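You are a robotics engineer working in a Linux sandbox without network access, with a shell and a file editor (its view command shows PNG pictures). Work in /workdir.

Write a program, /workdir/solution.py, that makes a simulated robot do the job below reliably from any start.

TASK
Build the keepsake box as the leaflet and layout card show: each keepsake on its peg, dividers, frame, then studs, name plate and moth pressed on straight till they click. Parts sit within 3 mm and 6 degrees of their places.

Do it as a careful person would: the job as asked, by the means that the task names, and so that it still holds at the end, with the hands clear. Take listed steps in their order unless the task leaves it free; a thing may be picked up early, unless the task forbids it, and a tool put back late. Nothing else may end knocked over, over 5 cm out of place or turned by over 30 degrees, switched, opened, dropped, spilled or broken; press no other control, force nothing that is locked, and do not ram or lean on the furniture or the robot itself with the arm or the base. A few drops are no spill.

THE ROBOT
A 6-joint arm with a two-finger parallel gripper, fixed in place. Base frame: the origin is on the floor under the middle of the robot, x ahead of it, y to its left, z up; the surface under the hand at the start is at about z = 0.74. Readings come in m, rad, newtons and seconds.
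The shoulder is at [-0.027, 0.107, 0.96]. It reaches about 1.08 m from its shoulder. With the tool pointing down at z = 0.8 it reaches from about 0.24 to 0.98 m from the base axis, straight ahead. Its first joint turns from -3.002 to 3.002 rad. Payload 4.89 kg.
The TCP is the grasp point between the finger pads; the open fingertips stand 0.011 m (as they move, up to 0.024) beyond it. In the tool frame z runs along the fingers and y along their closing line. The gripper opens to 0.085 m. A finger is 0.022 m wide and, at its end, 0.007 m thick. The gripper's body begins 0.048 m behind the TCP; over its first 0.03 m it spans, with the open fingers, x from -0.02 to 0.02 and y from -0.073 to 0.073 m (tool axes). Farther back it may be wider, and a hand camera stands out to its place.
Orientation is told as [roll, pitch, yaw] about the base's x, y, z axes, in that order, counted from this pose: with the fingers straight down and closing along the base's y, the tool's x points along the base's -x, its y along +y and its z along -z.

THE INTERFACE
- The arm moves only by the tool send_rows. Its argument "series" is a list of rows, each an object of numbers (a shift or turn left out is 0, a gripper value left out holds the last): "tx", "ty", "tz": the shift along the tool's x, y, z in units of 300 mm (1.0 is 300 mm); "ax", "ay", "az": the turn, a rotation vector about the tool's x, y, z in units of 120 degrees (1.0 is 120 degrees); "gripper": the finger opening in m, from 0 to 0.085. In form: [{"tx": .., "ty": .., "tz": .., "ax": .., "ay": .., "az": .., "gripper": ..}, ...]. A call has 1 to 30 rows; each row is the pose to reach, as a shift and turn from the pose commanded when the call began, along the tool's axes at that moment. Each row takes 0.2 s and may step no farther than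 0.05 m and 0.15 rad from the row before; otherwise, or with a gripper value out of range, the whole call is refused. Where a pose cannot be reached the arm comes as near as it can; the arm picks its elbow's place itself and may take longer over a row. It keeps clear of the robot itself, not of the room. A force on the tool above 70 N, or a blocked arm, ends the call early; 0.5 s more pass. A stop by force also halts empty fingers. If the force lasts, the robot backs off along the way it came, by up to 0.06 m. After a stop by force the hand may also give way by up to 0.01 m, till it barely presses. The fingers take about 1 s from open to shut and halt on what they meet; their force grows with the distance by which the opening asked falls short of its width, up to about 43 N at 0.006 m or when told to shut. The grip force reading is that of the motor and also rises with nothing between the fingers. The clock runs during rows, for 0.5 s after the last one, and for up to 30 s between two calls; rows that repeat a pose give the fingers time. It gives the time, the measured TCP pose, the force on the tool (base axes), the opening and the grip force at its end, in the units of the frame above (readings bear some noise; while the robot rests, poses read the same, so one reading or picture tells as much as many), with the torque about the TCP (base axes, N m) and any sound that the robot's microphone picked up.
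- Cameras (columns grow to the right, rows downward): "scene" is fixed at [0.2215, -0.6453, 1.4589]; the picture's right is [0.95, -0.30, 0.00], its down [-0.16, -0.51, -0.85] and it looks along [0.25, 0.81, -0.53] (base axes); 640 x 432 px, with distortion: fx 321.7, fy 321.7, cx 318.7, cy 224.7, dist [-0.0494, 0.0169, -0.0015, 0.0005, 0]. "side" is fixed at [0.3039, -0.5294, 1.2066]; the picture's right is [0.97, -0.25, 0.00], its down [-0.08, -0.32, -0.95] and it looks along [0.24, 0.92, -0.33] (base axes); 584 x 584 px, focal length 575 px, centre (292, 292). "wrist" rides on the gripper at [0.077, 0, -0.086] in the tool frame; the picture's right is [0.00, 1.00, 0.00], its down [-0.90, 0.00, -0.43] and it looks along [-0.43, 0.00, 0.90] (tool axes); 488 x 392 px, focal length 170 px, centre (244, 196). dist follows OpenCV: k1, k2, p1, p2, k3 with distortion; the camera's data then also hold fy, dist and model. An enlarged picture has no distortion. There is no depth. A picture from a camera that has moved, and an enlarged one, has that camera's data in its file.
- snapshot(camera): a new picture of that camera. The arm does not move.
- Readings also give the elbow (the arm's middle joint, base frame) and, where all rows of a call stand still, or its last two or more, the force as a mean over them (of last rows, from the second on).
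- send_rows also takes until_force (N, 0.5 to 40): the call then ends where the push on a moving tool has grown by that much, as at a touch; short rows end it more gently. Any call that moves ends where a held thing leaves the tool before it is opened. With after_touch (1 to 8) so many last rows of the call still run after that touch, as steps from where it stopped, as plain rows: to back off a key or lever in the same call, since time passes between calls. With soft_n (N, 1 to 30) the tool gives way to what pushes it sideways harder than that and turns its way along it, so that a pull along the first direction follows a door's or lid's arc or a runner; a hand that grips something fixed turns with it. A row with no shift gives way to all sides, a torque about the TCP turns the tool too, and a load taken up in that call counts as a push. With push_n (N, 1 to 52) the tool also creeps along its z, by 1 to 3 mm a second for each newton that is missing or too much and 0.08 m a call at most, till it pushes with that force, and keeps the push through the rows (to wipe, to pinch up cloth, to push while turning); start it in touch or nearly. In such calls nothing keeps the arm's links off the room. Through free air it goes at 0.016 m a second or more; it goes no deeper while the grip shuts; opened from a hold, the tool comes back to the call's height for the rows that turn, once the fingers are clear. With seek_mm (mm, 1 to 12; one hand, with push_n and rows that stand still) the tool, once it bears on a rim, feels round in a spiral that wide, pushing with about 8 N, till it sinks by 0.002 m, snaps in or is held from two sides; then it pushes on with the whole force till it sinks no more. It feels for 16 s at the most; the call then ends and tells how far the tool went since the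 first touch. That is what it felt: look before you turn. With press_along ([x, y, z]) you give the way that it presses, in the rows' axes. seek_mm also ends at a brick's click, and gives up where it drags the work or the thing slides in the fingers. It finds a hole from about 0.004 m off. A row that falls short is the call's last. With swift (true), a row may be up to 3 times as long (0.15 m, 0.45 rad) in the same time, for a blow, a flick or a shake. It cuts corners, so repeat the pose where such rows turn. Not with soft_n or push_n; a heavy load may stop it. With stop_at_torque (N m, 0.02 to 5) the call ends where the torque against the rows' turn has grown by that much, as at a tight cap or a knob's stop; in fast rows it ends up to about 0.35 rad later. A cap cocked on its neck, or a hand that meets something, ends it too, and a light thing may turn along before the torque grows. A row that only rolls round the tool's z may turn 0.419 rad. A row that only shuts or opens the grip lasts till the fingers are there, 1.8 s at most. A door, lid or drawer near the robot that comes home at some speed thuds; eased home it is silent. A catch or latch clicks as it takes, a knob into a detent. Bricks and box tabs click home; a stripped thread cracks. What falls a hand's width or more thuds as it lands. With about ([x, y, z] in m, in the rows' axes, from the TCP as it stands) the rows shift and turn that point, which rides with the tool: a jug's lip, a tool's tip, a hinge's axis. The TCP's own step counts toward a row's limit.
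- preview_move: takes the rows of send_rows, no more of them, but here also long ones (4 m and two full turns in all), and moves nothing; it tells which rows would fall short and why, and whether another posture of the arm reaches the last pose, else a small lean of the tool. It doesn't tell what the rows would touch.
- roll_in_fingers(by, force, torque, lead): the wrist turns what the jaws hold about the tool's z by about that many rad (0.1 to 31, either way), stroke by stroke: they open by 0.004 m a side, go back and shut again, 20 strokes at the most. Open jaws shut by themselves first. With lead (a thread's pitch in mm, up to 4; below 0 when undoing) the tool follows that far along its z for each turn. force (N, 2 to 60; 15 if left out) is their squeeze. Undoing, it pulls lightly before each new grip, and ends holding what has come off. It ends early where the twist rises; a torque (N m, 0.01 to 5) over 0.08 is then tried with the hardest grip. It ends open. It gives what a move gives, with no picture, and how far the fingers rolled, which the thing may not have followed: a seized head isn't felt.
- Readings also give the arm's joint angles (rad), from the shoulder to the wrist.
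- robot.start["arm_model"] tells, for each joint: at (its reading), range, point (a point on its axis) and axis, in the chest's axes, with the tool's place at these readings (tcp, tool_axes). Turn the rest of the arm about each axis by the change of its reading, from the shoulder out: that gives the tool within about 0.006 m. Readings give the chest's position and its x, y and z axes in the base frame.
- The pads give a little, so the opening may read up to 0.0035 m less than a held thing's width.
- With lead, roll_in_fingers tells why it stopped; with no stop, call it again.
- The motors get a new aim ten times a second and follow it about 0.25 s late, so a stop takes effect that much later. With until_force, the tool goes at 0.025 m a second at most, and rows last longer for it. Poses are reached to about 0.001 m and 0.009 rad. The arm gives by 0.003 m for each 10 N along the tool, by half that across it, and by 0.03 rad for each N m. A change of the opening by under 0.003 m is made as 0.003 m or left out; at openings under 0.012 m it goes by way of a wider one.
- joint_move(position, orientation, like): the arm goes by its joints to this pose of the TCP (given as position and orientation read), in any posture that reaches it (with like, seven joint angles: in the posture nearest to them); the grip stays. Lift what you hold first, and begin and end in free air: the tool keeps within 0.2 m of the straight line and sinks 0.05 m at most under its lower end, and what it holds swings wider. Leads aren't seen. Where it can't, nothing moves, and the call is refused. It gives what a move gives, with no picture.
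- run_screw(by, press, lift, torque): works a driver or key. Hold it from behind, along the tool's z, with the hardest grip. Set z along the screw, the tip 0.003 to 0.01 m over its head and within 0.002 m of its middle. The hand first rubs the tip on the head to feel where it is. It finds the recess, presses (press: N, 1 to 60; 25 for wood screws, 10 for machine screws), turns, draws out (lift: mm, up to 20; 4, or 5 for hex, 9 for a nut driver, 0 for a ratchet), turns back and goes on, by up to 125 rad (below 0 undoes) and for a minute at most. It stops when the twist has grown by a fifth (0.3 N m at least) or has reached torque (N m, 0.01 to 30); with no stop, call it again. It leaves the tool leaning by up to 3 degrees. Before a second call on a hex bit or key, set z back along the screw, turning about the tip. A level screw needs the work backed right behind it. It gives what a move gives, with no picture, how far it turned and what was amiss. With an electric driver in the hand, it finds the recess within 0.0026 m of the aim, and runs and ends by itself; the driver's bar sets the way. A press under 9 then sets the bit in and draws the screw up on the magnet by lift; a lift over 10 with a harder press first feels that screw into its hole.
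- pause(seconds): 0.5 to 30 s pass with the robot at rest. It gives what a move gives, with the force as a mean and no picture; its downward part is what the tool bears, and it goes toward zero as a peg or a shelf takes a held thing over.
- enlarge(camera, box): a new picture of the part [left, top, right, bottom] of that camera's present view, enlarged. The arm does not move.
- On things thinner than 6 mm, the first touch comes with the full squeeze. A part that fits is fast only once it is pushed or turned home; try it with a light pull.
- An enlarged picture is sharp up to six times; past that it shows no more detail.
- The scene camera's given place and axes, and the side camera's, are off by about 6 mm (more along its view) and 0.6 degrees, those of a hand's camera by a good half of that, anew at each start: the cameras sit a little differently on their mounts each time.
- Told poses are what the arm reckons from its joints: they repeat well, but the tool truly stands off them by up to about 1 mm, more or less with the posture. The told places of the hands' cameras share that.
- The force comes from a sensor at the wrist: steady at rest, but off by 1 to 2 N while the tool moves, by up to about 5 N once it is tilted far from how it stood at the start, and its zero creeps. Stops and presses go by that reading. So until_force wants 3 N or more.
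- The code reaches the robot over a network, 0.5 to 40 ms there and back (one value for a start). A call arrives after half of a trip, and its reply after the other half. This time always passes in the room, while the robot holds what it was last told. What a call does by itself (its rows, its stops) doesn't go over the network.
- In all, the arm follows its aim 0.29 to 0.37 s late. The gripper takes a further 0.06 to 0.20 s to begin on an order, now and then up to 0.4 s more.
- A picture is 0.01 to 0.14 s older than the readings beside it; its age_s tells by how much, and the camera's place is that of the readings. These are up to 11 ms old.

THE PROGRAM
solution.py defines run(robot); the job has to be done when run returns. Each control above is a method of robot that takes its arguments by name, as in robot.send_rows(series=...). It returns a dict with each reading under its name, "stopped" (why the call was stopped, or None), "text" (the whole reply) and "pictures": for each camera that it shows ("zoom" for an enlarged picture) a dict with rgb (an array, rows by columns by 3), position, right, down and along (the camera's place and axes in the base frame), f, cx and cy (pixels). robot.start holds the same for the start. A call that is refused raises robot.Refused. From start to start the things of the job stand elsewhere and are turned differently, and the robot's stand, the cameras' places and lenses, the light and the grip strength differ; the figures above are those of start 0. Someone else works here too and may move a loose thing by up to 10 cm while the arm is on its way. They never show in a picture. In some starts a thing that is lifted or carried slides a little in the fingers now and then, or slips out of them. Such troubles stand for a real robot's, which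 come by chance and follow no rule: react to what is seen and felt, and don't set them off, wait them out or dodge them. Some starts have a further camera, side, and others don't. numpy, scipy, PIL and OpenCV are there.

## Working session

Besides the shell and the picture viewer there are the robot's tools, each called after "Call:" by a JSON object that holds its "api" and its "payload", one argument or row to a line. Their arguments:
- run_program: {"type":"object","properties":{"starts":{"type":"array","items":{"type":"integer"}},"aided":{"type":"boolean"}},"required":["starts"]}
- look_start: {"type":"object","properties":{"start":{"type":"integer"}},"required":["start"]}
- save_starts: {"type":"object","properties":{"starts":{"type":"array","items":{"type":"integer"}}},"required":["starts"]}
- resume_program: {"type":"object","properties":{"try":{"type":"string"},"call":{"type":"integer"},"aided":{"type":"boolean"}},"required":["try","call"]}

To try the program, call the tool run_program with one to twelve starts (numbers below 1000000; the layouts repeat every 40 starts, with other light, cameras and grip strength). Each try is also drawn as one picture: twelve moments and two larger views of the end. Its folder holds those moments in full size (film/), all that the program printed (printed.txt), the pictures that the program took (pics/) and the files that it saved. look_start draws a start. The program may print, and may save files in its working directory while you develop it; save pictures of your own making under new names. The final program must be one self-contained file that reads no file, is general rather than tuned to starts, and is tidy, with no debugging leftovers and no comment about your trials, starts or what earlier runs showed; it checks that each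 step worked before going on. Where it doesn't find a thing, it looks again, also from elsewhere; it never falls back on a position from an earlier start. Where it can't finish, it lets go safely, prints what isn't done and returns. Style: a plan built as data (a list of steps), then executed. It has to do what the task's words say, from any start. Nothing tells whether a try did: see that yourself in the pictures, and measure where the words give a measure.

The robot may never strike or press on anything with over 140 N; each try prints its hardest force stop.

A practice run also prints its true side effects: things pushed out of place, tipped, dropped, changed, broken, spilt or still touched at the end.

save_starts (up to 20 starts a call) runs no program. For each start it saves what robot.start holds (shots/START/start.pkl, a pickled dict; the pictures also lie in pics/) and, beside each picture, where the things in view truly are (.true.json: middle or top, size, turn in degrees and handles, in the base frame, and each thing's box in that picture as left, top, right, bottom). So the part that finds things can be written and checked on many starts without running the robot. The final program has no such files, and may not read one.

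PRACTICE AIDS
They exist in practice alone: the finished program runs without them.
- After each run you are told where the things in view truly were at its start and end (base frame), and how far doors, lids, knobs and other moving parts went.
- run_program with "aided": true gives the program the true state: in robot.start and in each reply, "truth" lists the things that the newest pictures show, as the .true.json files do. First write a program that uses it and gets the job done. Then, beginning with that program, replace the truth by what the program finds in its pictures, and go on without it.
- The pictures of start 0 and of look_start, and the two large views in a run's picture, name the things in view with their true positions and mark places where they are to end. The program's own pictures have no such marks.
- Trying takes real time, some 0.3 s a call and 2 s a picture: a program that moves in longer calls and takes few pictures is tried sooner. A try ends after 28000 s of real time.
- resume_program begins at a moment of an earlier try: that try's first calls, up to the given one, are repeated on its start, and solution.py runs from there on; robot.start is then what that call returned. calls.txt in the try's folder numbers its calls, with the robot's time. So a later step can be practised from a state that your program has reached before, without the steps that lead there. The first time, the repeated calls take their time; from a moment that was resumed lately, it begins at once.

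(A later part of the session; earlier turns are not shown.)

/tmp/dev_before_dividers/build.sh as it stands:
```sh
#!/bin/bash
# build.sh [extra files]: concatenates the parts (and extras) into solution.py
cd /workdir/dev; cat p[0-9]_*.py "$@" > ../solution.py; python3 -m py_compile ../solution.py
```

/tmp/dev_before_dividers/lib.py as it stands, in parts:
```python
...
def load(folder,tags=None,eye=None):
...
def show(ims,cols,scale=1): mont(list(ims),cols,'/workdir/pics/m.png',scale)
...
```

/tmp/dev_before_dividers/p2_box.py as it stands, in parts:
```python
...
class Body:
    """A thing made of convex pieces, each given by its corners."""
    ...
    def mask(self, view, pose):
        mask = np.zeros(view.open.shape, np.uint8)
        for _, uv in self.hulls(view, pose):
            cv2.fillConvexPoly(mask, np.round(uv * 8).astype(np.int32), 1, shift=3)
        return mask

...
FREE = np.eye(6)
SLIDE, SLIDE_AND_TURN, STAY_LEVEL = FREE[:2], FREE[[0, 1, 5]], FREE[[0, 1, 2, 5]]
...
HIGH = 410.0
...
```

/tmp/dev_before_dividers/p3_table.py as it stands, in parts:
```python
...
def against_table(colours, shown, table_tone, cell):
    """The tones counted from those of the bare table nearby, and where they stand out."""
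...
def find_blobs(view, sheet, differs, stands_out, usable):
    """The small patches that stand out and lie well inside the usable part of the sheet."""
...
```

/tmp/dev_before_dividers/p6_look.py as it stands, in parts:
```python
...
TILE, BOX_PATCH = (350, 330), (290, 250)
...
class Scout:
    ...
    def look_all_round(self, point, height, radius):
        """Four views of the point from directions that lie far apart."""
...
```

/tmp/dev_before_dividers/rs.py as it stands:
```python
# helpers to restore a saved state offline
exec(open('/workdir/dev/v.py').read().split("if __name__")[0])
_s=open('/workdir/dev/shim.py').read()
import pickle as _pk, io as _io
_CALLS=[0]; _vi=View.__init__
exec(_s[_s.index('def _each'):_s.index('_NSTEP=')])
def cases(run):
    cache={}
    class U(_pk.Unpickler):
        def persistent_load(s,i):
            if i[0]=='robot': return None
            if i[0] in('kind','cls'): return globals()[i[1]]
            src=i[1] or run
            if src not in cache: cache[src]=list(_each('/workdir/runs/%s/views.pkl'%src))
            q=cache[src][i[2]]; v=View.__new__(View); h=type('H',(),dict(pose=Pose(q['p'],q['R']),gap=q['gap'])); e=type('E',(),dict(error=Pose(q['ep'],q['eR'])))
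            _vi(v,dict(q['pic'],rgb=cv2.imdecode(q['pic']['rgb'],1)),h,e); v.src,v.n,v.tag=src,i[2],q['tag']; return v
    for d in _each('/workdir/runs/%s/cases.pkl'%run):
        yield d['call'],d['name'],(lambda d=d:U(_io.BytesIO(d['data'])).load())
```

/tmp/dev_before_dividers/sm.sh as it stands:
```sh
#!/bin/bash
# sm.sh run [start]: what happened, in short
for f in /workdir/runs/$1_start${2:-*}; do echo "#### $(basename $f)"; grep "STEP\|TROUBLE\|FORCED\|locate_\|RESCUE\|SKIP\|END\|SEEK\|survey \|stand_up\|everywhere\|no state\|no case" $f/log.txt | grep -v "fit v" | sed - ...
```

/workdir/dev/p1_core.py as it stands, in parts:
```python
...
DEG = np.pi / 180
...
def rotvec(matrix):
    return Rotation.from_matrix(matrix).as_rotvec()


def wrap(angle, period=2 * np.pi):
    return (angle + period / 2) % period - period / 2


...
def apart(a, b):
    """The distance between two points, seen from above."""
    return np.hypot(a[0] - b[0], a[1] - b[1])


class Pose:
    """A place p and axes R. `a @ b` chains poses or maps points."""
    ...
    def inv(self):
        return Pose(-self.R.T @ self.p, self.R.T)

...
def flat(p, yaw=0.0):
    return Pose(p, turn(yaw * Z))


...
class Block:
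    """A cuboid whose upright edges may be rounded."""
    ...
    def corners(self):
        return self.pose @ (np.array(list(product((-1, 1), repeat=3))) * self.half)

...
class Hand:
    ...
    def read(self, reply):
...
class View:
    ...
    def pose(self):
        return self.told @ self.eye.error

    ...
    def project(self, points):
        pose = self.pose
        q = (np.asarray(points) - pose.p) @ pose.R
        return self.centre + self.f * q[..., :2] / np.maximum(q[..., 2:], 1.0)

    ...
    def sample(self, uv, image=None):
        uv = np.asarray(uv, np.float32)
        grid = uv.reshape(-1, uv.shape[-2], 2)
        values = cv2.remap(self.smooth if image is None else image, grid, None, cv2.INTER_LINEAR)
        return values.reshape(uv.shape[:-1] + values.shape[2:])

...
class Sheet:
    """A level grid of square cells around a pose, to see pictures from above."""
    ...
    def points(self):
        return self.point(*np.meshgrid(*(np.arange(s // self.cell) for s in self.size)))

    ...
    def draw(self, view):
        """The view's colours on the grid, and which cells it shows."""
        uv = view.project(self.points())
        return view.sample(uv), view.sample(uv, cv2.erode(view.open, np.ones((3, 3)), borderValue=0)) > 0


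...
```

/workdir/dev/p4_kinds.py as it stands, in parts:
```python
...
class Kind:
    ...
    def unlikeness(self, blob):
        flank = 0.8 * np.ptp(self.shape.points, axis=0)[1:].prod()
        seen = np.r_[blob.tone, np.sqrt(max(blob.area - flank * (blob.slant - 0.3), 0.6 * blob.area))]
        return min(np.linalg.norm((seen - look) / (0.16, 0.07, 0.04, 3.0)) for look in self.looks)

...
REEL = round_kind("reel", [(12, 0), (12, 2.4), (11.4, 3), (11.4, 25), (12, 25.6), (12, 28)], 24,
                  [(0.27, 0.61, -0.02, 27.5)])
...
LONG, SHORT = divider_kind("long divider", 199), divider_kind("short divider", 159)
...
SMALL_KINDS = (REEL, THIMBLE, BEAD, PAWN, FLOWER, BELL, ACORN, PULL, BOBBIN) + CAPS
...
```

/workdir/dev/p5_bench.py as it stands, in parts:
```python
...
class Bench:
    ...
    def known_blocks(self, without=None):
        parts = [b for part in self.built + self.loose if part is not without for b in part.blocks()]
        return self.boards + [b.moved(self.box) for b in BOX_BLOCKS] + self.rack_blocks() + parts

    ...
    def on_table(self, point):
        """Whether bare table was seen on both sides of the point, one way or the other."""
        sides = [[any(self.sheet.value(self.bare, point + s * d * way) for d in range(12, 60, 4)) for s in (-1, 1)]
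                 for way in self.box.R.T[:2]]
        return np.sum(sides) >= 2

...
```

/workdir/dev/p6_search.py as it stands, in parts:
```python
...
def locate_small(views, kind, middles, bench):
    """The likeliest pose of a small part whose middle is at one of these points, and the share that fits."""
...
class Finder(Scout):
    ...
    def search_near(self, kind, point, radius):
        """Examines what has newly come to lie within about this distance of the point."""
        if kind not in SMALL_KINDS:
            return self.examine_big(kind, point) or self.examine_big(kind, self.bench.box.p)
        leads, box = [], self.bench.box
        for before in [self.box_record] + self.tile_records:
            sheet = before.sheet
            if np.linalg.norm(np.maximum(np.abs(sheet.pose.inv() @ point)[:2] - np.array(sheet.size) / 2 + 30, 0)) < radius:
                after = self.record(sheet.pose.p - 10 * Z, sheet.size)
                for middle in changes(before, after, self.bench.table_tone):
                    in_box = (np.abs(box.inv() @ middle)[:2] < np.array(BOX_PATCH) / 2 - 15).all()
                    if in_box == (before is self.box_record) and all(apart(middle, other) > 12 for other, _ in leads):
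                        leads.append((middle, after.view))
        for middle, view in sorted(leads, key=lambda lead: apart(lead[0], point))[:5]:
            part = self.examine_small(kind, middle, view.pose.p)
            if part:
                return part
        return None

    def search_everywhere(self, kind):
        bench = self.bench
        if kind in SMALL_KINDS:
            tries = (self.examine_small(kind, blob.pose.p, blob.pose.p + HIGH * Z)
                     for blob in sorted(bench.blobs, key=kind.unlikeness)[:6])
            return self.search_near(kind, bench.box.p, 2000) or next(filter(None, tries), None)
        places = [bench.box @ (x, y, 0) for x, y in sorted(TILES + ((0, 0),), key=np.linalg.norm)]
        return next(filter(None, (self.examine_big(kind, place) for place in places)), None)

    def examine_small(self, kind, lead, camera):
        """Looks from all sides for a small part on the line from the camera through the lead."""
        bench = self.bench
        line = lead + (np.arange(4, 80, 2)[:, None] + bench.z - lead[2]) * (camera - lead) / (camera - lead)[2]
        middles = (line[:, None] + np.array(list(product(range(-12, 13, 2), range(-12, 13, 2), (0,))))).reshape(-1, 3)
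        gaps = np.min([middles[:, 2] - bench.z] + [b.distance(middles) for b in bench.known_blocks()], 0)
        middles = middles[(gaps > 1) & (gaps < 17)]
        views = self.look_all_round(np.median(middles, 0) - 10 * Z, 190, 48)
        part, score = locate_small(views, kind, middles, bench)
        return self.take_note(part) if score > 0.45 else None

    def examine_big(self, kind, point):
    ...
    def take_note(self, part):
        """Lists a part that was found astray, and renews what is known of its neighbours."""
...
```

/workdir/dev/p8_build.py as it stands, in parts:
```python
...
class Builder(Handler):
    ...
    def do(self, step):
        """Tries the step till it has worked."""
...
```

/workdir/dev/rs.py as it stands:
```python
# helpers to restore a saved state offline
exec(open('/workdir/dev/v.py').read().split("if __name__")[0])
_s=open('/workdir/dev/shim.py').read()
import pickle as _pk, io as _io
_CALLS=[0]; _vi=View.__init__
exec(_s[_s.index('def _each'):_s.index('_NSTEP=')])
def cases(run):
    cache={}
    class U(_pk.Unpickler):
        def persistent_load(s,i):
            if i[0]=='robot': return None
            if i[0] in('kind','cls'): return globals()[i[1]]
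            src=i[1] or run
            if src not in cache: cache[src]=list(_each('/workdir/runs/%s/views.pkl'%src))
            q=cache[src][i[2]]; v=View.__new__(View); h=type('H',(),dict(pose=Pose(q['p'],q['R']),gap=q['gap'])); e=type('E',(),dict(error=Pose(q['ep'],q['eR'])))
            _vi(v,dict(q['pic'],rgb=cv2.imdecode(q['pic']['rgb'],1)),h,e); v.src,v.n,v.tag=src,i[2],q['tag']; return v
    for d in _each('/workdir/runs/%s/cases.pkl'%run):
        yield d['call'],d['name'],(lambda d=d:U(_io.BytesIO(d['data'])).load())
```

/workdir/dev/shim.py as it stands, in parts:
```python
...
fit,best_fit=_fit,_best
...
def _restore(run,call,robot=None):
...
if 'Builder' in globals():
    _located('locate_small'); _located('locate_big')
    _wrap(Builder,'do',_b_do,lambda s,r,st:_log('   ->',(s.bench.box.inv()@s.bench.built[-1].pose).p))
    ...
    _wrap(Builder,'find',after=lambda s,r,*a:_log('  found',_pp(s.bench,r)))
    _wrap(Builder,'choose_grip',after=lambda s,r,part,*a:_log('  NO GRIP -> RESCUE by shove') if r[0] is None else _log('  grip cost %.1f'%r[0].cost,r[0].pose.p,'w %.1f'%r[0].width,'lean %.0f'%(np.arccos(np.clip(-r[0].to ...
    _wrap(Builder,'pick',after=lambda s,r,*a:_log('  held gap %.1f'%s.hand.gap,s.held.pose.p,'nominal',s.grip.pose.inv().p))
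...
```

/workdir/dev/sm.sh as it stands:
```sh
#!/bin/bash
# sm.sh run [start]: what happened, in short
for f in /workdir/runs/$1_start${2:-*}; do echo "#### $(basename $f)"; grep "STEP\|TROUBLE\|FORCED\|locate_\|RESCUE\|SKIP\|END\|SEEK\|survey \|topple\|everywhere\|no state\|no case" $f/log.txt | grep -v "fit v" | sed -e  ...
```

View /workdir/pics/m.png

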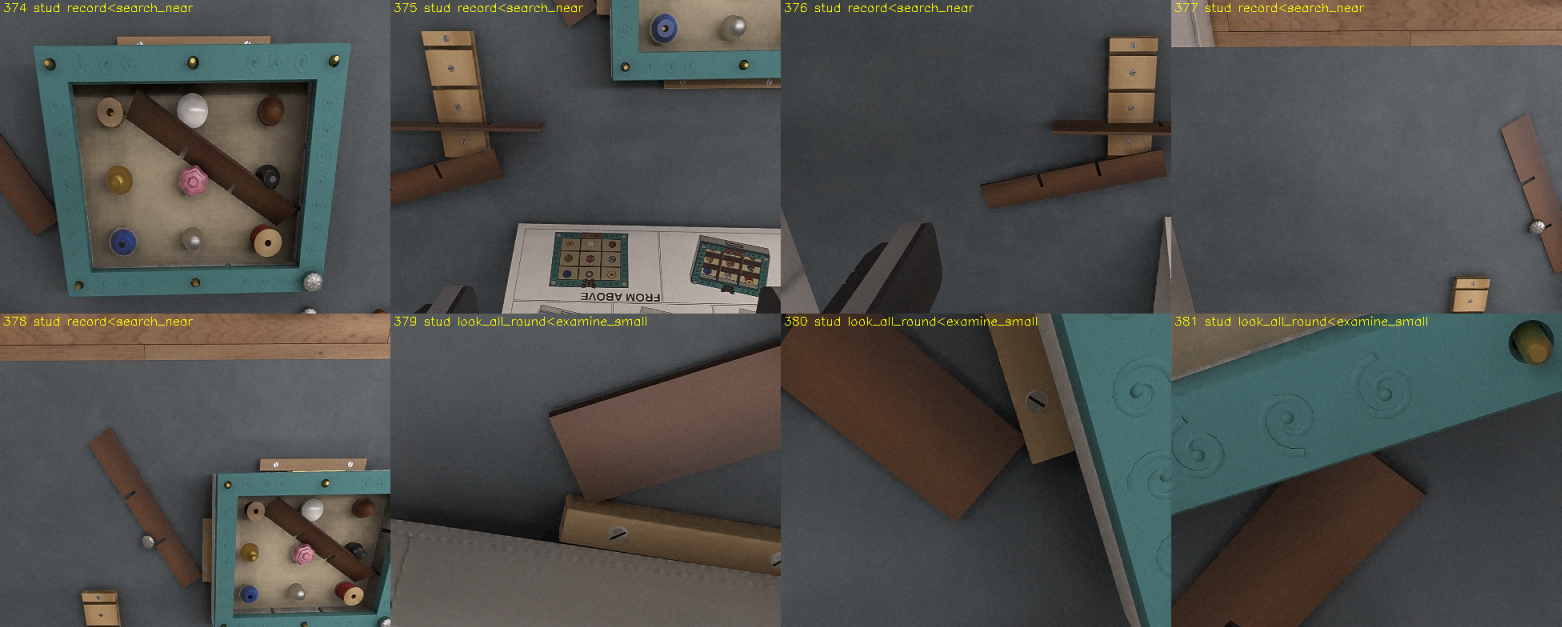

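```bash
cd /workdir; python3 - <<'E'
def sub(f,a,b):
    s=open('dev/'+f).read(); assert s.count(a)==1,(f,a,s.count(a)); open('dev/'+f,'w').write(s.replace(a,b))
def between(f,a,b,new):
    s=open('dev/'+f).read(); i=s.index(a); j=s.index(b,i) if b else len(s); open('dev/'+f,'w').write(s[:i]+new+s[j:])
sub('p6_search.py','''leads.append((middle, after.view))
        for middle, view in sorted(leads, key=lambda lead: apart(lead[0], point))[:5]:
            part = self.examine_small(kind, middle, view.pose.p)
            if part:
                return part
        return None
''','''leads.append((middle, after.view.pose.p))
        return self.follow(kind, sorted(leads, key=lambda lead: apart(lead[0], point))[:5])

    def follow(self, kind, leads):
        """Examines the leads till one is plainly the part; else it takes the likeliest, if that will do."""
        best, most = None, 0.45
        for lead, camera in leads:
            part, score = self.examine_small(kind, lead, camera)
            if score > most:
                best, most = part, score
            if most > 0.58:
                break
        return best and self.take_note(best)
''')
sub('p6_search.py','''            tries = (self.examine_small(kind, blob.pose.p, blob.pose.p + HIGH * Z)
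                     for blob in sorted(bench.blobs, key=kind.unlikeness)[:6])
            return self.search_near(kind, bench.box.p, 2000) or next(filter(None, tries), None)
''','''            leads = [(blob.pose.p, blob.pose.p + HIGH * Z) for blob in sorted(bench.blobs, key=kind.unlikeness)[:6]]
            return self.search_near(kind, bench.box.p, 2000) or self.follow(kind, leads)
''')
sub('p6_search.py','''        views = self.look_all_round(np.median(middles, 0) - 10 * Z, 190, 48)
        part, score = locate_small(views, kind, middles, bench)
        return self.take_note(part) if score > 0.45 else None
''','''        return locate_small(self.look_all_round(np.median(middles, 0) - 10 * Z, 190, 48), kind, middles, bench)
''')
E
bash dev/build.sh shim.py t_drop.py t_3.py
python3 - <<'E'
import glob,re
for f in sorted(glob.glob('/workdir/runs/0*_start*/log.txt')):
    L=open(f).read().split('\n'); step='';t0=None; n=0; out=[]
    for i,l in enumerate(L):
        m=re.match(r'\[(\d+)\|(\d+)\]',l)
        if not m: continue
        if '== STEP' in l: step=l.split('STEP')[1].split('real')[0].strip()
        if 'held gap' in l: t0=int(m[2]); c0=int(m[1]); n+=1
        if 'left the t' in l and ' rows ' in l and 'rows 1 ' not in l and t0 is not None:
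            out.append('%s +%ds/%dc z%s'%(step[:8],int(m[2])-t0,int(m[1])-c0,re.search(r' z (\d+)',l)[1]))
    if n>3: print(f.split('/')[3],n,out)
E
```

```text
018_start2 13 ['long div +31s/21c z807', 'short di +3s/2c z851']
019_start0 19 []
019_start1 11 []
019_start3 14 []
019_start4 14 []
019_start5 11 []
019_start6 15 ['long div +30s/23c z806']
020_start0 21 []
020_start3 26 ['reel [-6 +6s/2c z831']
020_start4 24 ['acorn [- +3s/2c z835', 'short di +40s/26c z807']
020_start6 17 []
020_start7 16 []
020_start8 18 []
023_start0 27 ['long div +31s/21c z807', 'name pla +1s/1c z837']
023_start1 23 []
023_start4 24 ['thimble  +7s/5c z793']
023_start7 23 []
023_start8 21 []
023_start9 22 ['stud [-1 +2s/2c z838']
026_start2 17 []
026_start5 15 ['6 acorn +113s/65c z805']
026_start8 12 []
030_start8 4 []
031_start10 31 ['0 reel +3s/2c z833']
031_start11 31 []
031_start3 30 ['11 short +2s/1c z851']
031_start6 30 ['10 long  +19s/8c z918', '10 long  +9s/4c z1070']
032_start43 21 []
032_start47 25 []
032_start51 14 []
032_start52 23 []
```

Call:
{"api": "run_program", "payload": {
  "starts": [51,54,57,58]
}}

```text
start 51: the program ran to its end; ended at 902 s after 605 calls; force stops 0; side effects: none; picture: runs/033_start51/film.png
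truly, at the start (base frame, m): long divider middle [0.841, 0.329, 0.76], turned -45.0 degrees; short divider middle [0.816, 0.304, 0.76], turned -45.0 degrees; long divider middle [0.89, 0.378, 0.76], turned -45.0 degrees; short divider middle [0.865, 0.354, 0.76], turned -45.0 degrees; red thread reel middle [0.724, 0.323, 0.754], turned -180.0 degrees; silver thimble middle [0.967, 0.417, 0.752], turned 36.0 degrees; blue melon bead middle [0.77, 0.139, 0.75], turned 74.0 degrees; chess pawn middle [0.695, 0.264, 0.755], turned -21.0 degrees; clay flower middle [0.833, 0.167, 0.751], turned -140.0 degrees; brass bell middle [0.696, 0.523, 0.754], turned 70.0 degrees; wooden acorn middle [0.69, 0.198, 0.754], turned 1.0 degrees; china drawer pull middle [0.542, 0.276, 0.752], turned -37.0 degrees; green thread bobbin middle [0.898, 0.209, 0.75], turned 26.0 degrees; face frame middle [0.317, 0.579, 0.746], turned -52.0 degrees; corner stud middle [0.509, 0.631, 0.745], turned -33.0 degrees; corner stud middle [0.32, 0.797, 0.745], turned -107.0 degrees
truly, at the end (base frame, m): long divider middle [0.6, 0.46, 0.761], turned -45.0 degrees; short divider middle [0.559, 0.464, 0.761], turned 45.0 degrees; long divider middle [0.564, 0.424, 0.761], turned -45.0 degrees; short divider middle [0.605, 0.419, 0.761], turned 45.0 degrees; red thread reel middle [0.573, 0.523, 0.76], turned -144.0 degrees; silver thimble middle [0.618, 0.478, 0.757], turned 42.0 degrees; blue melon bead middle [0.663, 0.433, 0.756], turned 125.0 degrees; chess pawn middle [0.537, 0.487, 0.76], turned 11.0 degrees; clay flower middle [0.582, 0.442, 0.757], turned -105.0 degrees; brass bell middle [0.628, 0.397, 0.76], turned 26.0 degrees; wooden acorn middle [0.501, 0.451, 0.759], turned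 34.0 degrees; china drawer pull middle [0.547, 0.406, 0.758], turned -17.0 degrees; green thread bobbin middle [0.591, 0.36, 0.756], turned 50.0 degrees; face frame middle [0.317, 0.579, 0.746], turned -52.0 degrees; corner stud middle [0.509, 0.631, 0.745], turned -33.0 degrees; corner stud middle [0.32, 0.797, 0.745], turned -107.0 degrees
long divider: forced drop
long divider: what the fingers closed on is 15 mm wide
long divider: forced drop
short divider: forced drop
short divider: forced drop
short divider: a move was stopped: the part slipped out
built 13

start 54: the program ran to its end; ended at 273 s after 171 calls; force stops 0; side effects: none; picture: runs/033_start54/film.png
truly, at the start (base frame, m): long divider middle [0.841, 0.187, 0.76], turned -45.0 degrees; short divider middle [0.816, 0.163, 0.76], turned -45.0 degrees; long divider middle [0.89, 0.237, 0.76], turned -45.0 degrees; short divider middle [0.865, 0.212, 0.76], turned -45.0 degrees; red thread reel middle [0.473, 0.225, 0.754], turned -164.0 degrees; silver thimble middle [0.826, 0.088, 0.752], turned 96.0 degrees; blue melon bead middle [0.901, 0.055, 0.75], turned -40.0 degrees; chess pawn middle [0.739, -0.062, 0.755], turned 13.0 degrees; clay flower middle [0.752, 0.162, 0.751], turned 122.0 degrees; brass bell middle [0.742, 0.344, 0.754], turned -51.0 degrees; wooden acorn middle [0.574, 0.117, 0.754], turned -39.0 degrees; china drawer pull middle [0.695, -0.017, 0.752], turned -139.0 degrees; green thread bobbin middle [0.701, 0.194, 0.75], turned -74.0 degrees; face frame middle [0.344, 0.46, 0.746], turned -37.0 degrees; corner stud middle [0.462, 0.529, 0.745], turned -57.0 degrees; corner stud middle [0.544, 0.501, 0.745], turned 85.0 degrees
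truly, at the end (base frame, m): long divider middle [0.841, 0.187, 0.76], turned -45.0 degrees; short divider middle [0.816, 0.163, 0.76], turned -45.0 degrees; long divider middle [0.89, 0.237, 0.76], turned -45.0 degrees; short divider middle [0.865, 0.212, 0.76], turned -45.0 degrees; red thread reel middle [0.473, 0.225, 0.754], turned -164.0 degrees; silver thimble middle [0.826, 0.088, 0.752], turned 96.0 degrees; blue melon bead middle [0.901, 0.055, 0.75], turned -40.0 degrees; chess pawn middle [0.739, -0.062, 0.755], turned 13.0 degrees; clay flower middle [0.752, 0.162, 0.751], turned 122.0 degrees; brass bell middle [0.742, 0.344, 0.754], turned -51.0 degrees; wooden acorn middle [0.574, 0.117, 0.754], turned -39.0 degrees; china drawer pull middle [0.695, -0.017, 0.752], turned -139.0 degrees; green thread bobbin middle [0.701, 0.194, 0.75], turned -74.0 degrees; face frame middle [0.344, 0.46, 0.746], turned -37.0 degrees; corner stud middle [0.462, 0.529, 0.745], turned -57.0 degrees; corner stud middle [0.544, 0.501, 0.745], turned 85.0 degrees
STUCK it was not found
built 0

start 57: the program ran to its end; ended at 1021 s after 672 calls; force stops 0; side effects: none; picture: runs/033_start57/film.png
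truly, at the start (base frame, m): long divider middle [0.805, 0.364, 0.76], turned -45.0 degrees; short divider middle [0.781, 0.339, 0.76], turned -45.0 degrees; long divider middle [0.855, 0.414, 0.76], turned -45.0 degrees; short divider middle [0.83, 0.389, 0.76], turned -45.0 degrees; red thread reel middle [0.56, 0.285, 0.754], turned 39.0 degrees; silver thimble middle [0.84, 0.187, 0.752], turned 93.0 degrees; blue melon bead middle [0.627, 0.31, 0.75], turned -142.0 degrees; chess pawn middle [0.723, 0.299, 0.755], turned -4.0 degrees; clay flower middle [0.966, 0.338, 0.751], turned 39.0 degrees; brass bell middle [0.74, 0.24, 0.754], turned -114.0 degrees; wooden acorn middle [0.661, 0.54, 0.754], turned -166.0 degrees; china drawer pull middle [0.633, 0.212, 0.752], turned -126.0 degrees; green thread bobbin middle [0.641, 0.363, 0.75], turned 45.0 degrees; face frame middle [0.273, 0.739, 0.746], turned 158.0 degrees; corner stud middle [0.514, 0.701, 0.745], turned 26.0 degrees; corner stud middle [0.431, 0.658, 0.745], turned 85.0 degrees
truly, at the end (base frame, m): long divider middle [0.566, 0.494, 0.761], turned -45.0 degrees; short divider middle [0.78, 0.339, 0.761], turned -45.0 degrees; long divider middle [0.53, 0.458, 0.761], turned 135.0 degrees; short divider middle [0.525, 0.499, 0.761], turned 45.0 degrees; red thread reel middle [0.538, 0.558, 0.76], turned 71.0 degrees; silver thimble middle [0.584, 0.513, 0.758], turned 127.0 degrees; blue melon bead middle [0.63, 0.467, 0.756], turned -118.0 degrees; chess pawn middle [0.503, 0.522, 0.76], turned 33.0 degrees; clay flower middle [0.548, 0.476, 0.757], turned 60.0 degrees; brass bell middle [0.593, 0.431, 0.76], turned -143.0 degrees; wooden acorn middle [0.467, 0.486, 0.759], turned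 -158.0 degrees; china drawer pull middle [0.512, 0.44, 0.758], turned -104.0 degrees; green thread bobbin middle [0.557, 0.395, 0.756], turned 114.0 degrees; face frame middle [0.273, 0.739, 0.746], turned 158.0 degrees; corner stud middle [0.514, 0.701, 0.745], turned 26.0 degrees; corner stud middle [0.431, 0.658, 0.745], turned 85.0 degrees
long divider: forced drop
long divider: forced drop
short divider: it is no longer where it was seen
short divider: forced drop
STUCK there is no room to grip it
built 12

start 58: the program ran to its end; ended at 842 s after 564 calls; force stops 0; side effects: none; picture: runs/033_start58/film.png
truly, at the start (base frame, m): long divider middle [0.77, 0.4, 0.76], turned -45.0 degrees; short divider middle [0.745, 0.375, 0.76], turned -45.0 degrees; long divider middle [0.82, 0.449, 0.76], turned -45.0 degrees; short divider middle [0.795, 0.424, 0.76], turned -45.0 degrees; red thread reel middle [0.554, 0.326, 0.754], turned 29.0 degrees; silver thimble middle [0.659, 0.268, 0.752], turned -15.0 degrees; blue melon bead middle [0.459, 0.374, 0.75], turned 34.0 degrees; chess pawn middle [0.722, 0.229, 0.755], turned -21.0 degrees; clay flower middle [0.607, 0.383, 0.751], turned -140.0 degrees; brass bell middle [0.604, 0.305, 0.754], turned 170.0 degrees; wooden acorn middle [0.738, 0.3, 0.754], turned -88.0 degrees; china drawer pull middle [0.345, 0.467, 0.752], turned 27.0 degrees; green thread bobbin middle [0.647, 0.592, 0.75], turned -59.0 degrees; face frame middle [0.217, 0.733, 0.746], turned 121.0 degrees; corner stud middle [0.363, 0.816, 0.745], turned -126.0 degrees; corner stud middle [0.313, 0.909, 0.745], turned -56.0 degrees
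truly, at the end (base frame, m): long divider middle [0.531, 0.532, 0.761], turned -45.0 degrees; short divider middle [0.49, 0.537, 0.761], turned 45.0 degrees; long divider middle [0.495, 0.496, 0.761], turned -45.0 degrees; short divider middle [0.535, 0.491, 0.761], turned 45.0 degrees; red thread reel middle [0.504, 0.595, 0.76], turned 49.0 degrees; silver thimble middle [0.549, 0.55, 0.757], turned 20.0 degrees; blue melon bead middle [0.594, 0.504, 0.756], turned 47.0 degrees; chess pawn middle [0.468, 0.559, 0.76], turned 13.0 degrees; clay flower middle [0.513, 0.514, 0.757], turned -85.0 degrees; brass bell middle [0.558, 0.468, 0.76], turned 142.0 degrees; wooden acorn middle [0.431, 0.523, 0.759], turned -61.0 degrees; china drawer pull middle [0.476, 0.477, 0.758], turned 15.0 degrees; green thread bobbin middle [0.522, 0.432, 0.756], turned -63.0 degrees; face frame middle [0.217, 0.733, 0.746], turned 121.0 degrees; corner stud middle [0.363, 0.816, 0.745], turned -126.0 degrees; corner stud middle [0.313, 0.909, 0.745], turned -56.0 degrees
long divider: forced drop
long divider: forced drop
short divider: forced drop
short divider: forced drop
built 13
```

```bash
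cd /workdir; grep -v "look_at_rack" runs/033_start54/log.txt | sed -n '/^.*box \[/,$p' | cut -c1-140 | sed 's/  */ /g' | head -30; echo; bash dev/sm.sh 033 57 | awk '/STEP 11 /{f=1} f' | head -20;  bash dev/sm.sh 033 51 | awk '/STEP 9 /{f=1} f' | sed -e 's/locate_big //' -e 's/ cpu.*//' -e 's/ divider//' -e 's/RESCUE then/->/'| head -34
```

```text
[20|27] box [583.09 300.59 740.24] -44.92833454207256 [-1.51 -0.87 3.11] /workdir/runs/033_start54 True
[46|53] survey 14 blobs 2 boards True ['frame', 'short divider', 'long divider', 'short divider', 'long divider']
[46|53] == STEP 0 reel real 42
[51|59] fit v29 recognise<search_table REEL share 0.15 d(tool) [-2.55 -0.36 0. ] dyaw 0.00 
[51|59] fit v29 recognise<search_table REEL share 0.24 d(tool) [ 0.47 -0.44 0. ] dyaw 0.00 
[51|59] fit v29 recognise<search_table BELL share 0.49 d(tool) [-2.78 0.07 -0. ] dyaw 0.00 
[51|59] fit v29 recognise<search_table BELL share 0.46 d(tool) [ 0.09 0.02 -0. ] dyaw 0.00 
[51|59] fit v29 recognise<search_table BOBBIN share 0.80 d(tool) [ 1.32 -0.06 0. ] dyaw 0.00 
[51|59] fit v29 recognise<search_table BOBBIN share 0.85 d(tool) [ 0.09 -0.01 0. ] dyaw 0.00 
[54|64] fit v31 recognise<search_table REEL share 0.15 d(tool) [-3.88 2.93 -0. ] dyaw 0.00 
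[54|64] fit v31 recognise<search_table REEL share 0.24 d(tool) [ 1.73 0.39 -0. ] dyaw 0.00 
[54|64] fit v31 recognise<search_table PLATE share 0.95 d(tool) [-0.9 0.51 0. ] dyaw -0.28 
[54|64] fit v31 recognise<search_table PLATE share 0.83 d(tool) [ 0.04 0.04 -0. ] dyaw -0.02 
[57|68] fit v33 recognise<search_table REEL share 0.30 d(tool) [-3.14 0.27 0.01] dyaw 0.00 
[57|68] fit v33 recognise<search_table REEL share 0.27 d(tool) [ 0.04 0. -0. ] dyaw 0.00 
[57|68] fit v33 recognise<search_table BELL share 0.55 d(tool) [-2.16 0.02 0. ] dyaw 0.00 
[57|68] fit v33 recognise<search_table BELL share 0.63 d(tool) [ 0.38 0.04 -0. ] dyaw 0.00 
[57|68] fit v33 recognise<search_table ACORN share 0.80 d(tool) [-0.01 0.13 0. ] dyaw 0.00 
[57|68] fit v33 recognise<search_table ACORN share 0.73 d(tool) [ 0.22 -0.02 -0. ] dyaw 0.00 
[83|95] survey 14 blobs 2 boards True ['frame', 'short divider', 'long divider', 'short divider', 'long divider']
[86|97] fit v52 recognise<search_table REEL share 0.14 d(tool) [-2.63 0.8 0.01] dyaw 0.00 
[86|97] fit v52 recognise<search_table REEL share 0.24 d(tool) [-2.93 0.14 0.01] dyaw 0.00 
[86|97] fit v52 recognise<search_table BELL share 0.51 d(tool) [-2.89 0.22 0.01] dyaw 0.00 
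[86|97] fit v52 recognise<search_table BELL share 0.42 d(tool) [-0.37 0.07 0. ] dyaw 0.00 
[86|97] fit v52 recognise<search_table BOBBIN share 0.79 d(tool) [ 1.23 0.08 -0. ] dyaw 0.00 
[86|97] fit v52 recognise<search_table BOBBIN share 0.87 d(tool) [ 0.07 -0.01 -0. ] dyaw 0.00 
[89|102] fit v54 recognise<search_table REEL share 0.15 d(tool) [-4.16 2.78 -0.01] dyaw 0.00 
[89|102] fit v54 recognise<search_table REEL share 0.24 d(tool) [ 2.22 0.45 -0. ] dyaw 0.00 
[89|102] fit v54 recognise<search_table PLATE share 0.91 d(tool) [-0.87 0.53 -0. ] dyaw -0.18 
[89|102] fit v54 recognise<search_table PLATE share 0.86 d(tool) [ 0.02 0.02 -0. ] dyaw -0.01 

[460] == STEP 11 short divider
[466] !! TROUBLE in pick it is no longer where it was seen
[477] locate_big v157-160 [265. 129. 16.] tilt 90 pit -0 yaw 6 score 0.7 cpu 2
[480] grip 8.0 w 31.0 lean 0 play 14 RESCUE then 0 -> tilt 90
[488] topple
[507] FORCED DROP way at [183. -33. 91.] tilt 2 pit 0 yaw 98
[519] locate_big v165-168 [168. -37. 1.] tilt 92 pit -0 yaw 97 score 0.6 cpu 3
[522] grip 8.6 w 31.0 lean 0 play 14 RESCUE then 0 -> tilt 90
[530] topple
[560] == STEP 12 short divider
[590] survey 9 blobs 2 boards True ['frame']
[592] search_everywhere
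[601] locate_big v195-198 [ 47. -244. 69.] tilt 3 pit 2 yaw -0 score -0.8 cpu 3
[610] locate_big v199-202 [ -91. -297. 85.] tilt 60 pit 18 yaw 48 score -0.8 cpu 3
[619] locate_big v203-206 [-69. -21. 77.] tilt 41 pit -18 yaw 83 score -0.1 cpu 3
[628] locate_big v207-210 [-136. -40. 49.] tilt 4 pit 1 yaw 9 score -0.3 cpu 3
[636] locate_big v211-214 [168. 354. 74.] tilt 56 pit -19 yaw 105 score -0.0 cpu 3
[645] locate_big v215-218 [-393. -293. 79.] tilt 69 pit 28 yaw 30 score -0.8 cpu 3
[654] locate_big v219-222 [433. 155. 62.] tilt 38 pit -2 yaw -20 score -0.8 cpu 3
[663] locate_big v223-226 [-364. 353. 90.] tilt 50 pit 8 yaw -6 score 0.3 cpu 3
[328] == STEP 9 long
[344] FORCED DROP way at [136. 98. 91.] tilt 1 pit 0 yaw 86
[356] v132-135 [129. 97. 6.] tilt 71 pit -0 yaw 93 score 0.6
[358] grip 35.7 w 30.3 lean 0 play 14 -> 0 -> tilt 71
[366] !! TROUBLE in pick what the fingers closed on is 15 mm wide
[376] v138-141 [129. 96. 16.] tilt 1 pit -0 yaw 93 score 0.7
[401] == STEP 10 long
[416] FORCED DROP way at [94. 51. 90.] tilt 1 pit -0 yaw 0
[429] v151-154 [92. 50. 54.] tilt 5 pit 5 yaw -0 score 0.7
[450] == STEP 11 short
[464] FORCED DROP rack at [252. 67. 58.] tilt 1 pit 0 yaw 3
[477] v164-167 [248. 85. 17.] tilt 84 pit 0 yaw 7 score 0.6
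[479] grip 8.0 w 31.0 lean 0 play 14 -> 0 -> tilt 90
[487] topple
[514] == STEP 12 short
[529] FORCED DROP way at [60. 25. 91.] tilt 5 pit 0 yaw 75
[541] v178-181 [80. 4. 40.] tilt 88 pit 0 yaw 89 score 0.7
[544] grip 8.0 w 31.0 lean 0 play 14 -> 0 -> tilt 90
[552] topple
[556] !! TROUBLE in topple a move was stopped: the part slipped out
[565] v184-187 [445. -44. 2.] tilt 87 pit -0 yaw 103 score 0.7
[567] grip 8.0 w 31.0 lean 0 play 14 -> 0 -> tilt 90
[575] topple
[605] END
```

```bash
cd /workdir; cat > /tmp/e6.py <<'E'
exec(open('/workdir/dev/rs.py').read())
b,d=_restore('033_start54',46); bench=b.bench
print('reel true',bench.box.inv()@np.array([473,225,754]))
for q in bench.blobs: print(np.round(bench.box.inv()@q.pose.p)[:2],q.tone,'%.0f %.2f'%(q.area,q.slant),'%.1f'%REEL.unlikeness(q),min(SMALL_KINDS,key=lambda k:k.unlikeness(q)).name)
V=load('/workdir/runs/033_start54',lambda n,t:n in (9,10,11,12))
V2=load('/workdir/runs/033_start57',lambda n,t:n in range(152,157))
show([bgr(v) for v in V+V2[:4]],4,0.8)
E
python3 /tmp/e6.py; grep "^\[\(46[0-6]\|56[0-9]\|590\|58[0-9]\)|" runs/033_start57/log.txt | cut -c1-130 | sed 's/  */ /g' | sed 's/look_at_rack<//' | head -40
```

```text
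reel true [ -24.56 -131.26   13.76]
[ -99. -148.] [ 0.47  0.15 -0.01] 168 0.17 7.9 stud
[-405.   98.] [ 0.43  0.58 -0.04] 1387 0.14 3.8 name plate
[-235.  210.] [ 0.42  0.13 -0.01] 172 0.28 8.3 stud
[-119.  147.] [-0.25  0.8   0.14] 969 0.07 6.1 moth
[-169.  116.] [ 0.38  0.13 -0.01] 185 0.16 7.9 stud
[-246.   78.] [ 0.31  0.12 -0.01] 208 0.37 8.5 thimble
[ 83. 143.] [-0.34  0.69  0.13] 414 0.11 5.7 bell
[398.  51.] [-0.13 -0.64 -0.1 ] 578 0.36 18.2 bead
[320.  23.] [ 0.42  0.14 -0.01] 138 0.36 8.9 stud
[ 368. -144.] [-0.8   0.09 -0.02] 310 0.17 10.4 pawn
[ 303. -147.] [ 0.49  0.12 -0.01] 628 0.30 7.2 pull
[217.  21.] [ 0.38  0.35 -0.27] 611 0.35 7.3 flower
[159.   9.] [0.31 0.51 0.05] 530 0.25 2.6 bobbin
[ 124. -136.] [-0.33  0.67 -0.04] 428 0.12 4.2 acorn
[460|644] -> [ -0. -25.5 6. ]
[460|644] == STEP 11 short divider real 535
[464|651] fit v155 search_rack LONG share 0.28 d(tool) [ 6.25 -2.42 0.04] dyaw -2.96 
[464|651] fit v155 search_rack SHORT share 0.26 d(tool) [ 5.69 -4.22 0.04] dyaw -2.97 
[464|651] fit v155 search_rack LONG share 0.25 d(tool) [-8.63 3.38 -0.06] dyaw 3.43 
[464|651] fit v155 search_rack SHORT share 0.30 d(tool) [-10.72 -1.17 -0.08] dyaw 3.43 
[464|651] fit v155 search_rack LONG share 0.24 d(tool) [ 6.41 -2.52 0.04] dyaw 3.45 
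[464|651] fit v155 search_rack SHORT share 0.30 d(tool) [ 4.93 -5.71 0.03] dyaw 3.45 
[464|651] fit v155 search_rack LONG share 0.10 d(tool) [-2.19 0.85 -0.02] dyaw -2.97 
[464|651] fit v155 search_rack SHORT share 0.12 d(tool) [ 4.66 -1.82 0.03] dyaw -2.85 
[464|651] found [266. 136. 20.] tilt 0 pit 0 yaw 6
[464|651] grip cost 4.8 [ 0. 0. 42.5] w 3.0 lean 0 rock 0 play 9 seat True 
[466|654] fit v156 measure<pick SHORT share 0.00 d(tool) [0. 0. 0.] dyaw 0.00 
[466|654] fit v156 measure<pick None share 0.03 d(tool) [1.67 1.15 0. ] dyaw 0.08 
[466|654] !! TROUBLE in pick it is no longer where it was seen
[466|654] free_hand
[560|820] -> [-32. 0. 6.]
[560|820] == STEP 12 short divider real 668
[564|825] fit v176 search_rack LONG share 0.23 d(tool) [ 5.88 -2.3 0.02] dyaw -2.96 
[564|825] fit v176 search_rack SHORT share 0.27 d(tool) [ 6.46 -0.62 0.02] dyaw -2.97 
[564|825] fit v176 search_rack LONG share 0.09 d(tool) [-0.01 0. -0. ] dyaw -3.15 
[564|825] fit v176 search_rack SHORT share 0.11 d(tool) [-0.02 0.01 -0. ] dyaw -3.07 
[564|825] fit v176 search_rack LONG share 0.09 d(tool) [-1.23 0.49 -0.01] dyaw -3.04 
[564|825] fit v176 search_rack SHORT share 0.11 d(tool) [-1.23 0.48 -0.01] dyaw -2.97 
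[564|825] fit v176 search_rack LONG share 0.10 d(tool) [ 4.52 -1.78 0.02] dyaw -2.96 
[564|825] fit v176 search_rack SHORT share 0.12 d(tool) [ 4.52 -1.78 0.02] dyaw -2.90 
[590|850] fit v193 survey LONG share 0.24 d(tool) [ 6.06 -2.39 0.02] dyaw -2.95 
[590|850] fit v193 survey SHORT share 0.25 d(tool) [6.91 0.13 0.02] dyaw -2.94 
[590|850] fit v193 survey LONG share 0.09 d(tool) [ 0.17 -0.07 0. ] dyaw -3.14 
[590|850] fit v193 survey SHORT share 0.11 d(tool) [ 0.16 -0.07 0. ] dyaw -3.01 
[590|850] fit v193 survey LONG share 0.09 d(tool) [-1.02 0.4 -0. ] dyaw -3.01 
[590|850] fit v193 survey SHORT share 0.11 d(tool) [-1.02 0.4 -0. ] dyaw -2.98 
[590|850] fit v193 survey LONG share 0.10 d(tool) [ 4.68 -1.86 0.02] dyaw -2.94 
[590|850] fit v193 survey SHORT share 0.12 d(tool) [ 4.68 -1.86 0.02] dyaw -2.90 
[590|850] survey 9 blobs 2 boards True ['frame']
```

View /workdir/pics/m.png

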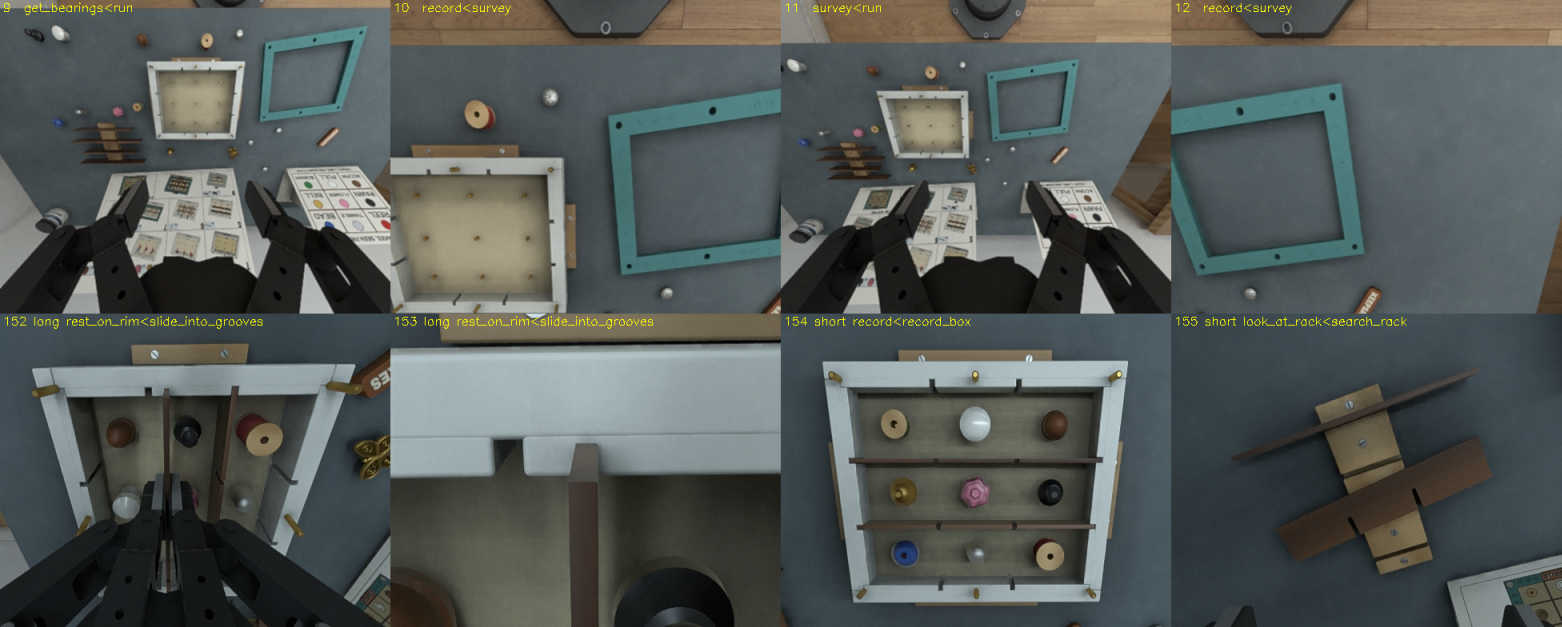

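```bash
cd /workdir; cat > /tmp/e6.py <<'E'
exec(open('/workdir/dev/rs.py').read())
b,d=_restore('033_start54',46); self=bench=b.bench
ims=[]
for rec in (b.tile_records[0],b.tile_records[7]):
    view=rec.view; middle=rec.sheet.pose.p
    sheet = Sheet(flat((*middle[:2], self.z + 10), self.box.yaw), TILE, 1.0)
    colours, shown = sheet.draw(view)
    differs, stands_out = against_table(colours, shown, self.table_tone, sheet.cell)
    hidden = Body([Block(b.pose, b.half + 2.5).corners() for b in self.known_blocks()]).mask(view, Pose())
    hidden = view.sample(view.project(sheet.points()), hidden) > 0
    print([(np.round(bench.box.inv()@q.pose.p)[:2],bench.on_table(q.pose.p)) for q in find_blobs(view, sheet, differs, stands_out & ~hidden, shown)])
    im=colours[...,::-1].astype(np.uint8).copy(); im[stands_out&~hidden,1]=255; im[~shown]=0; ims.append(cv2.resize(im[::-1],(488,392)))
b,d=_restore('033_start57',560); bench=b.bench
print('rack',bench.box.inv()@bench.rack.p,wrap(bench.rack.yaw-bench.box.yaw)/DEG)
for v in load('/workdir/runs/033_start57',[176]):
    true=flat((780,339,745),-45*DEG)
    for sh in (SHORT.shape,SHORT.plain_shape):
        for fr in (SLIDE_AND_TURN,FREE):
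            p,s=fit([v],sh,true,fr,(4,2.5,1.2)); print(true.inv()@p.p,rotvec((true.inv()@p).R)/DEG,s)
    ims.append(draw(bgr(v),v,SHORT.shape,true)); ims.append(bgr(v))
show(ims,4,0.8)
E
python3 /tmp/e6.py;  bash dev/sm.sh 033 57 | tail -5
```

```text
[(array([-247.,   75.]), np.True_), (array([ -22., -131.]), np.True_), (array([ -99., -148.]), np.True_)]
[(array([217.,  21.]), np.True_), (array([159.,   9.]), np.True_), (array([ 124., -136.]), np.True_)]
rack [262.96 125.42   0.  ] 3.0008442011447616
[ 0.53 -0.32  0.  ] [ 0.    0.   -0.32] 0.2506811989100817
[ 0.16 -0.11  1.9 ] [1.79 3.44 0.07] 0.5753424657534246
[0.64 0.07 0.  ] [ 0.    0.   -0.15] 0.4768392370572207
[ 1.1   0.14 -1.36] [ 1.53 -6.33 -0.27] 0.6991869918699187
[663] locate_big v223-226 [-364. 353. 90.] tilt 50 pit 8 yaw -6 score 0.3 cpu 3
[665] locate_big v227-227 [-318. 326. 66.] tilt 15 pit 15 yaw 98 score 0.8 cpu 1
[667] NO GRIP -> RESCUE by shove
[667] SKIP there is no room to grip it
[672] END
```

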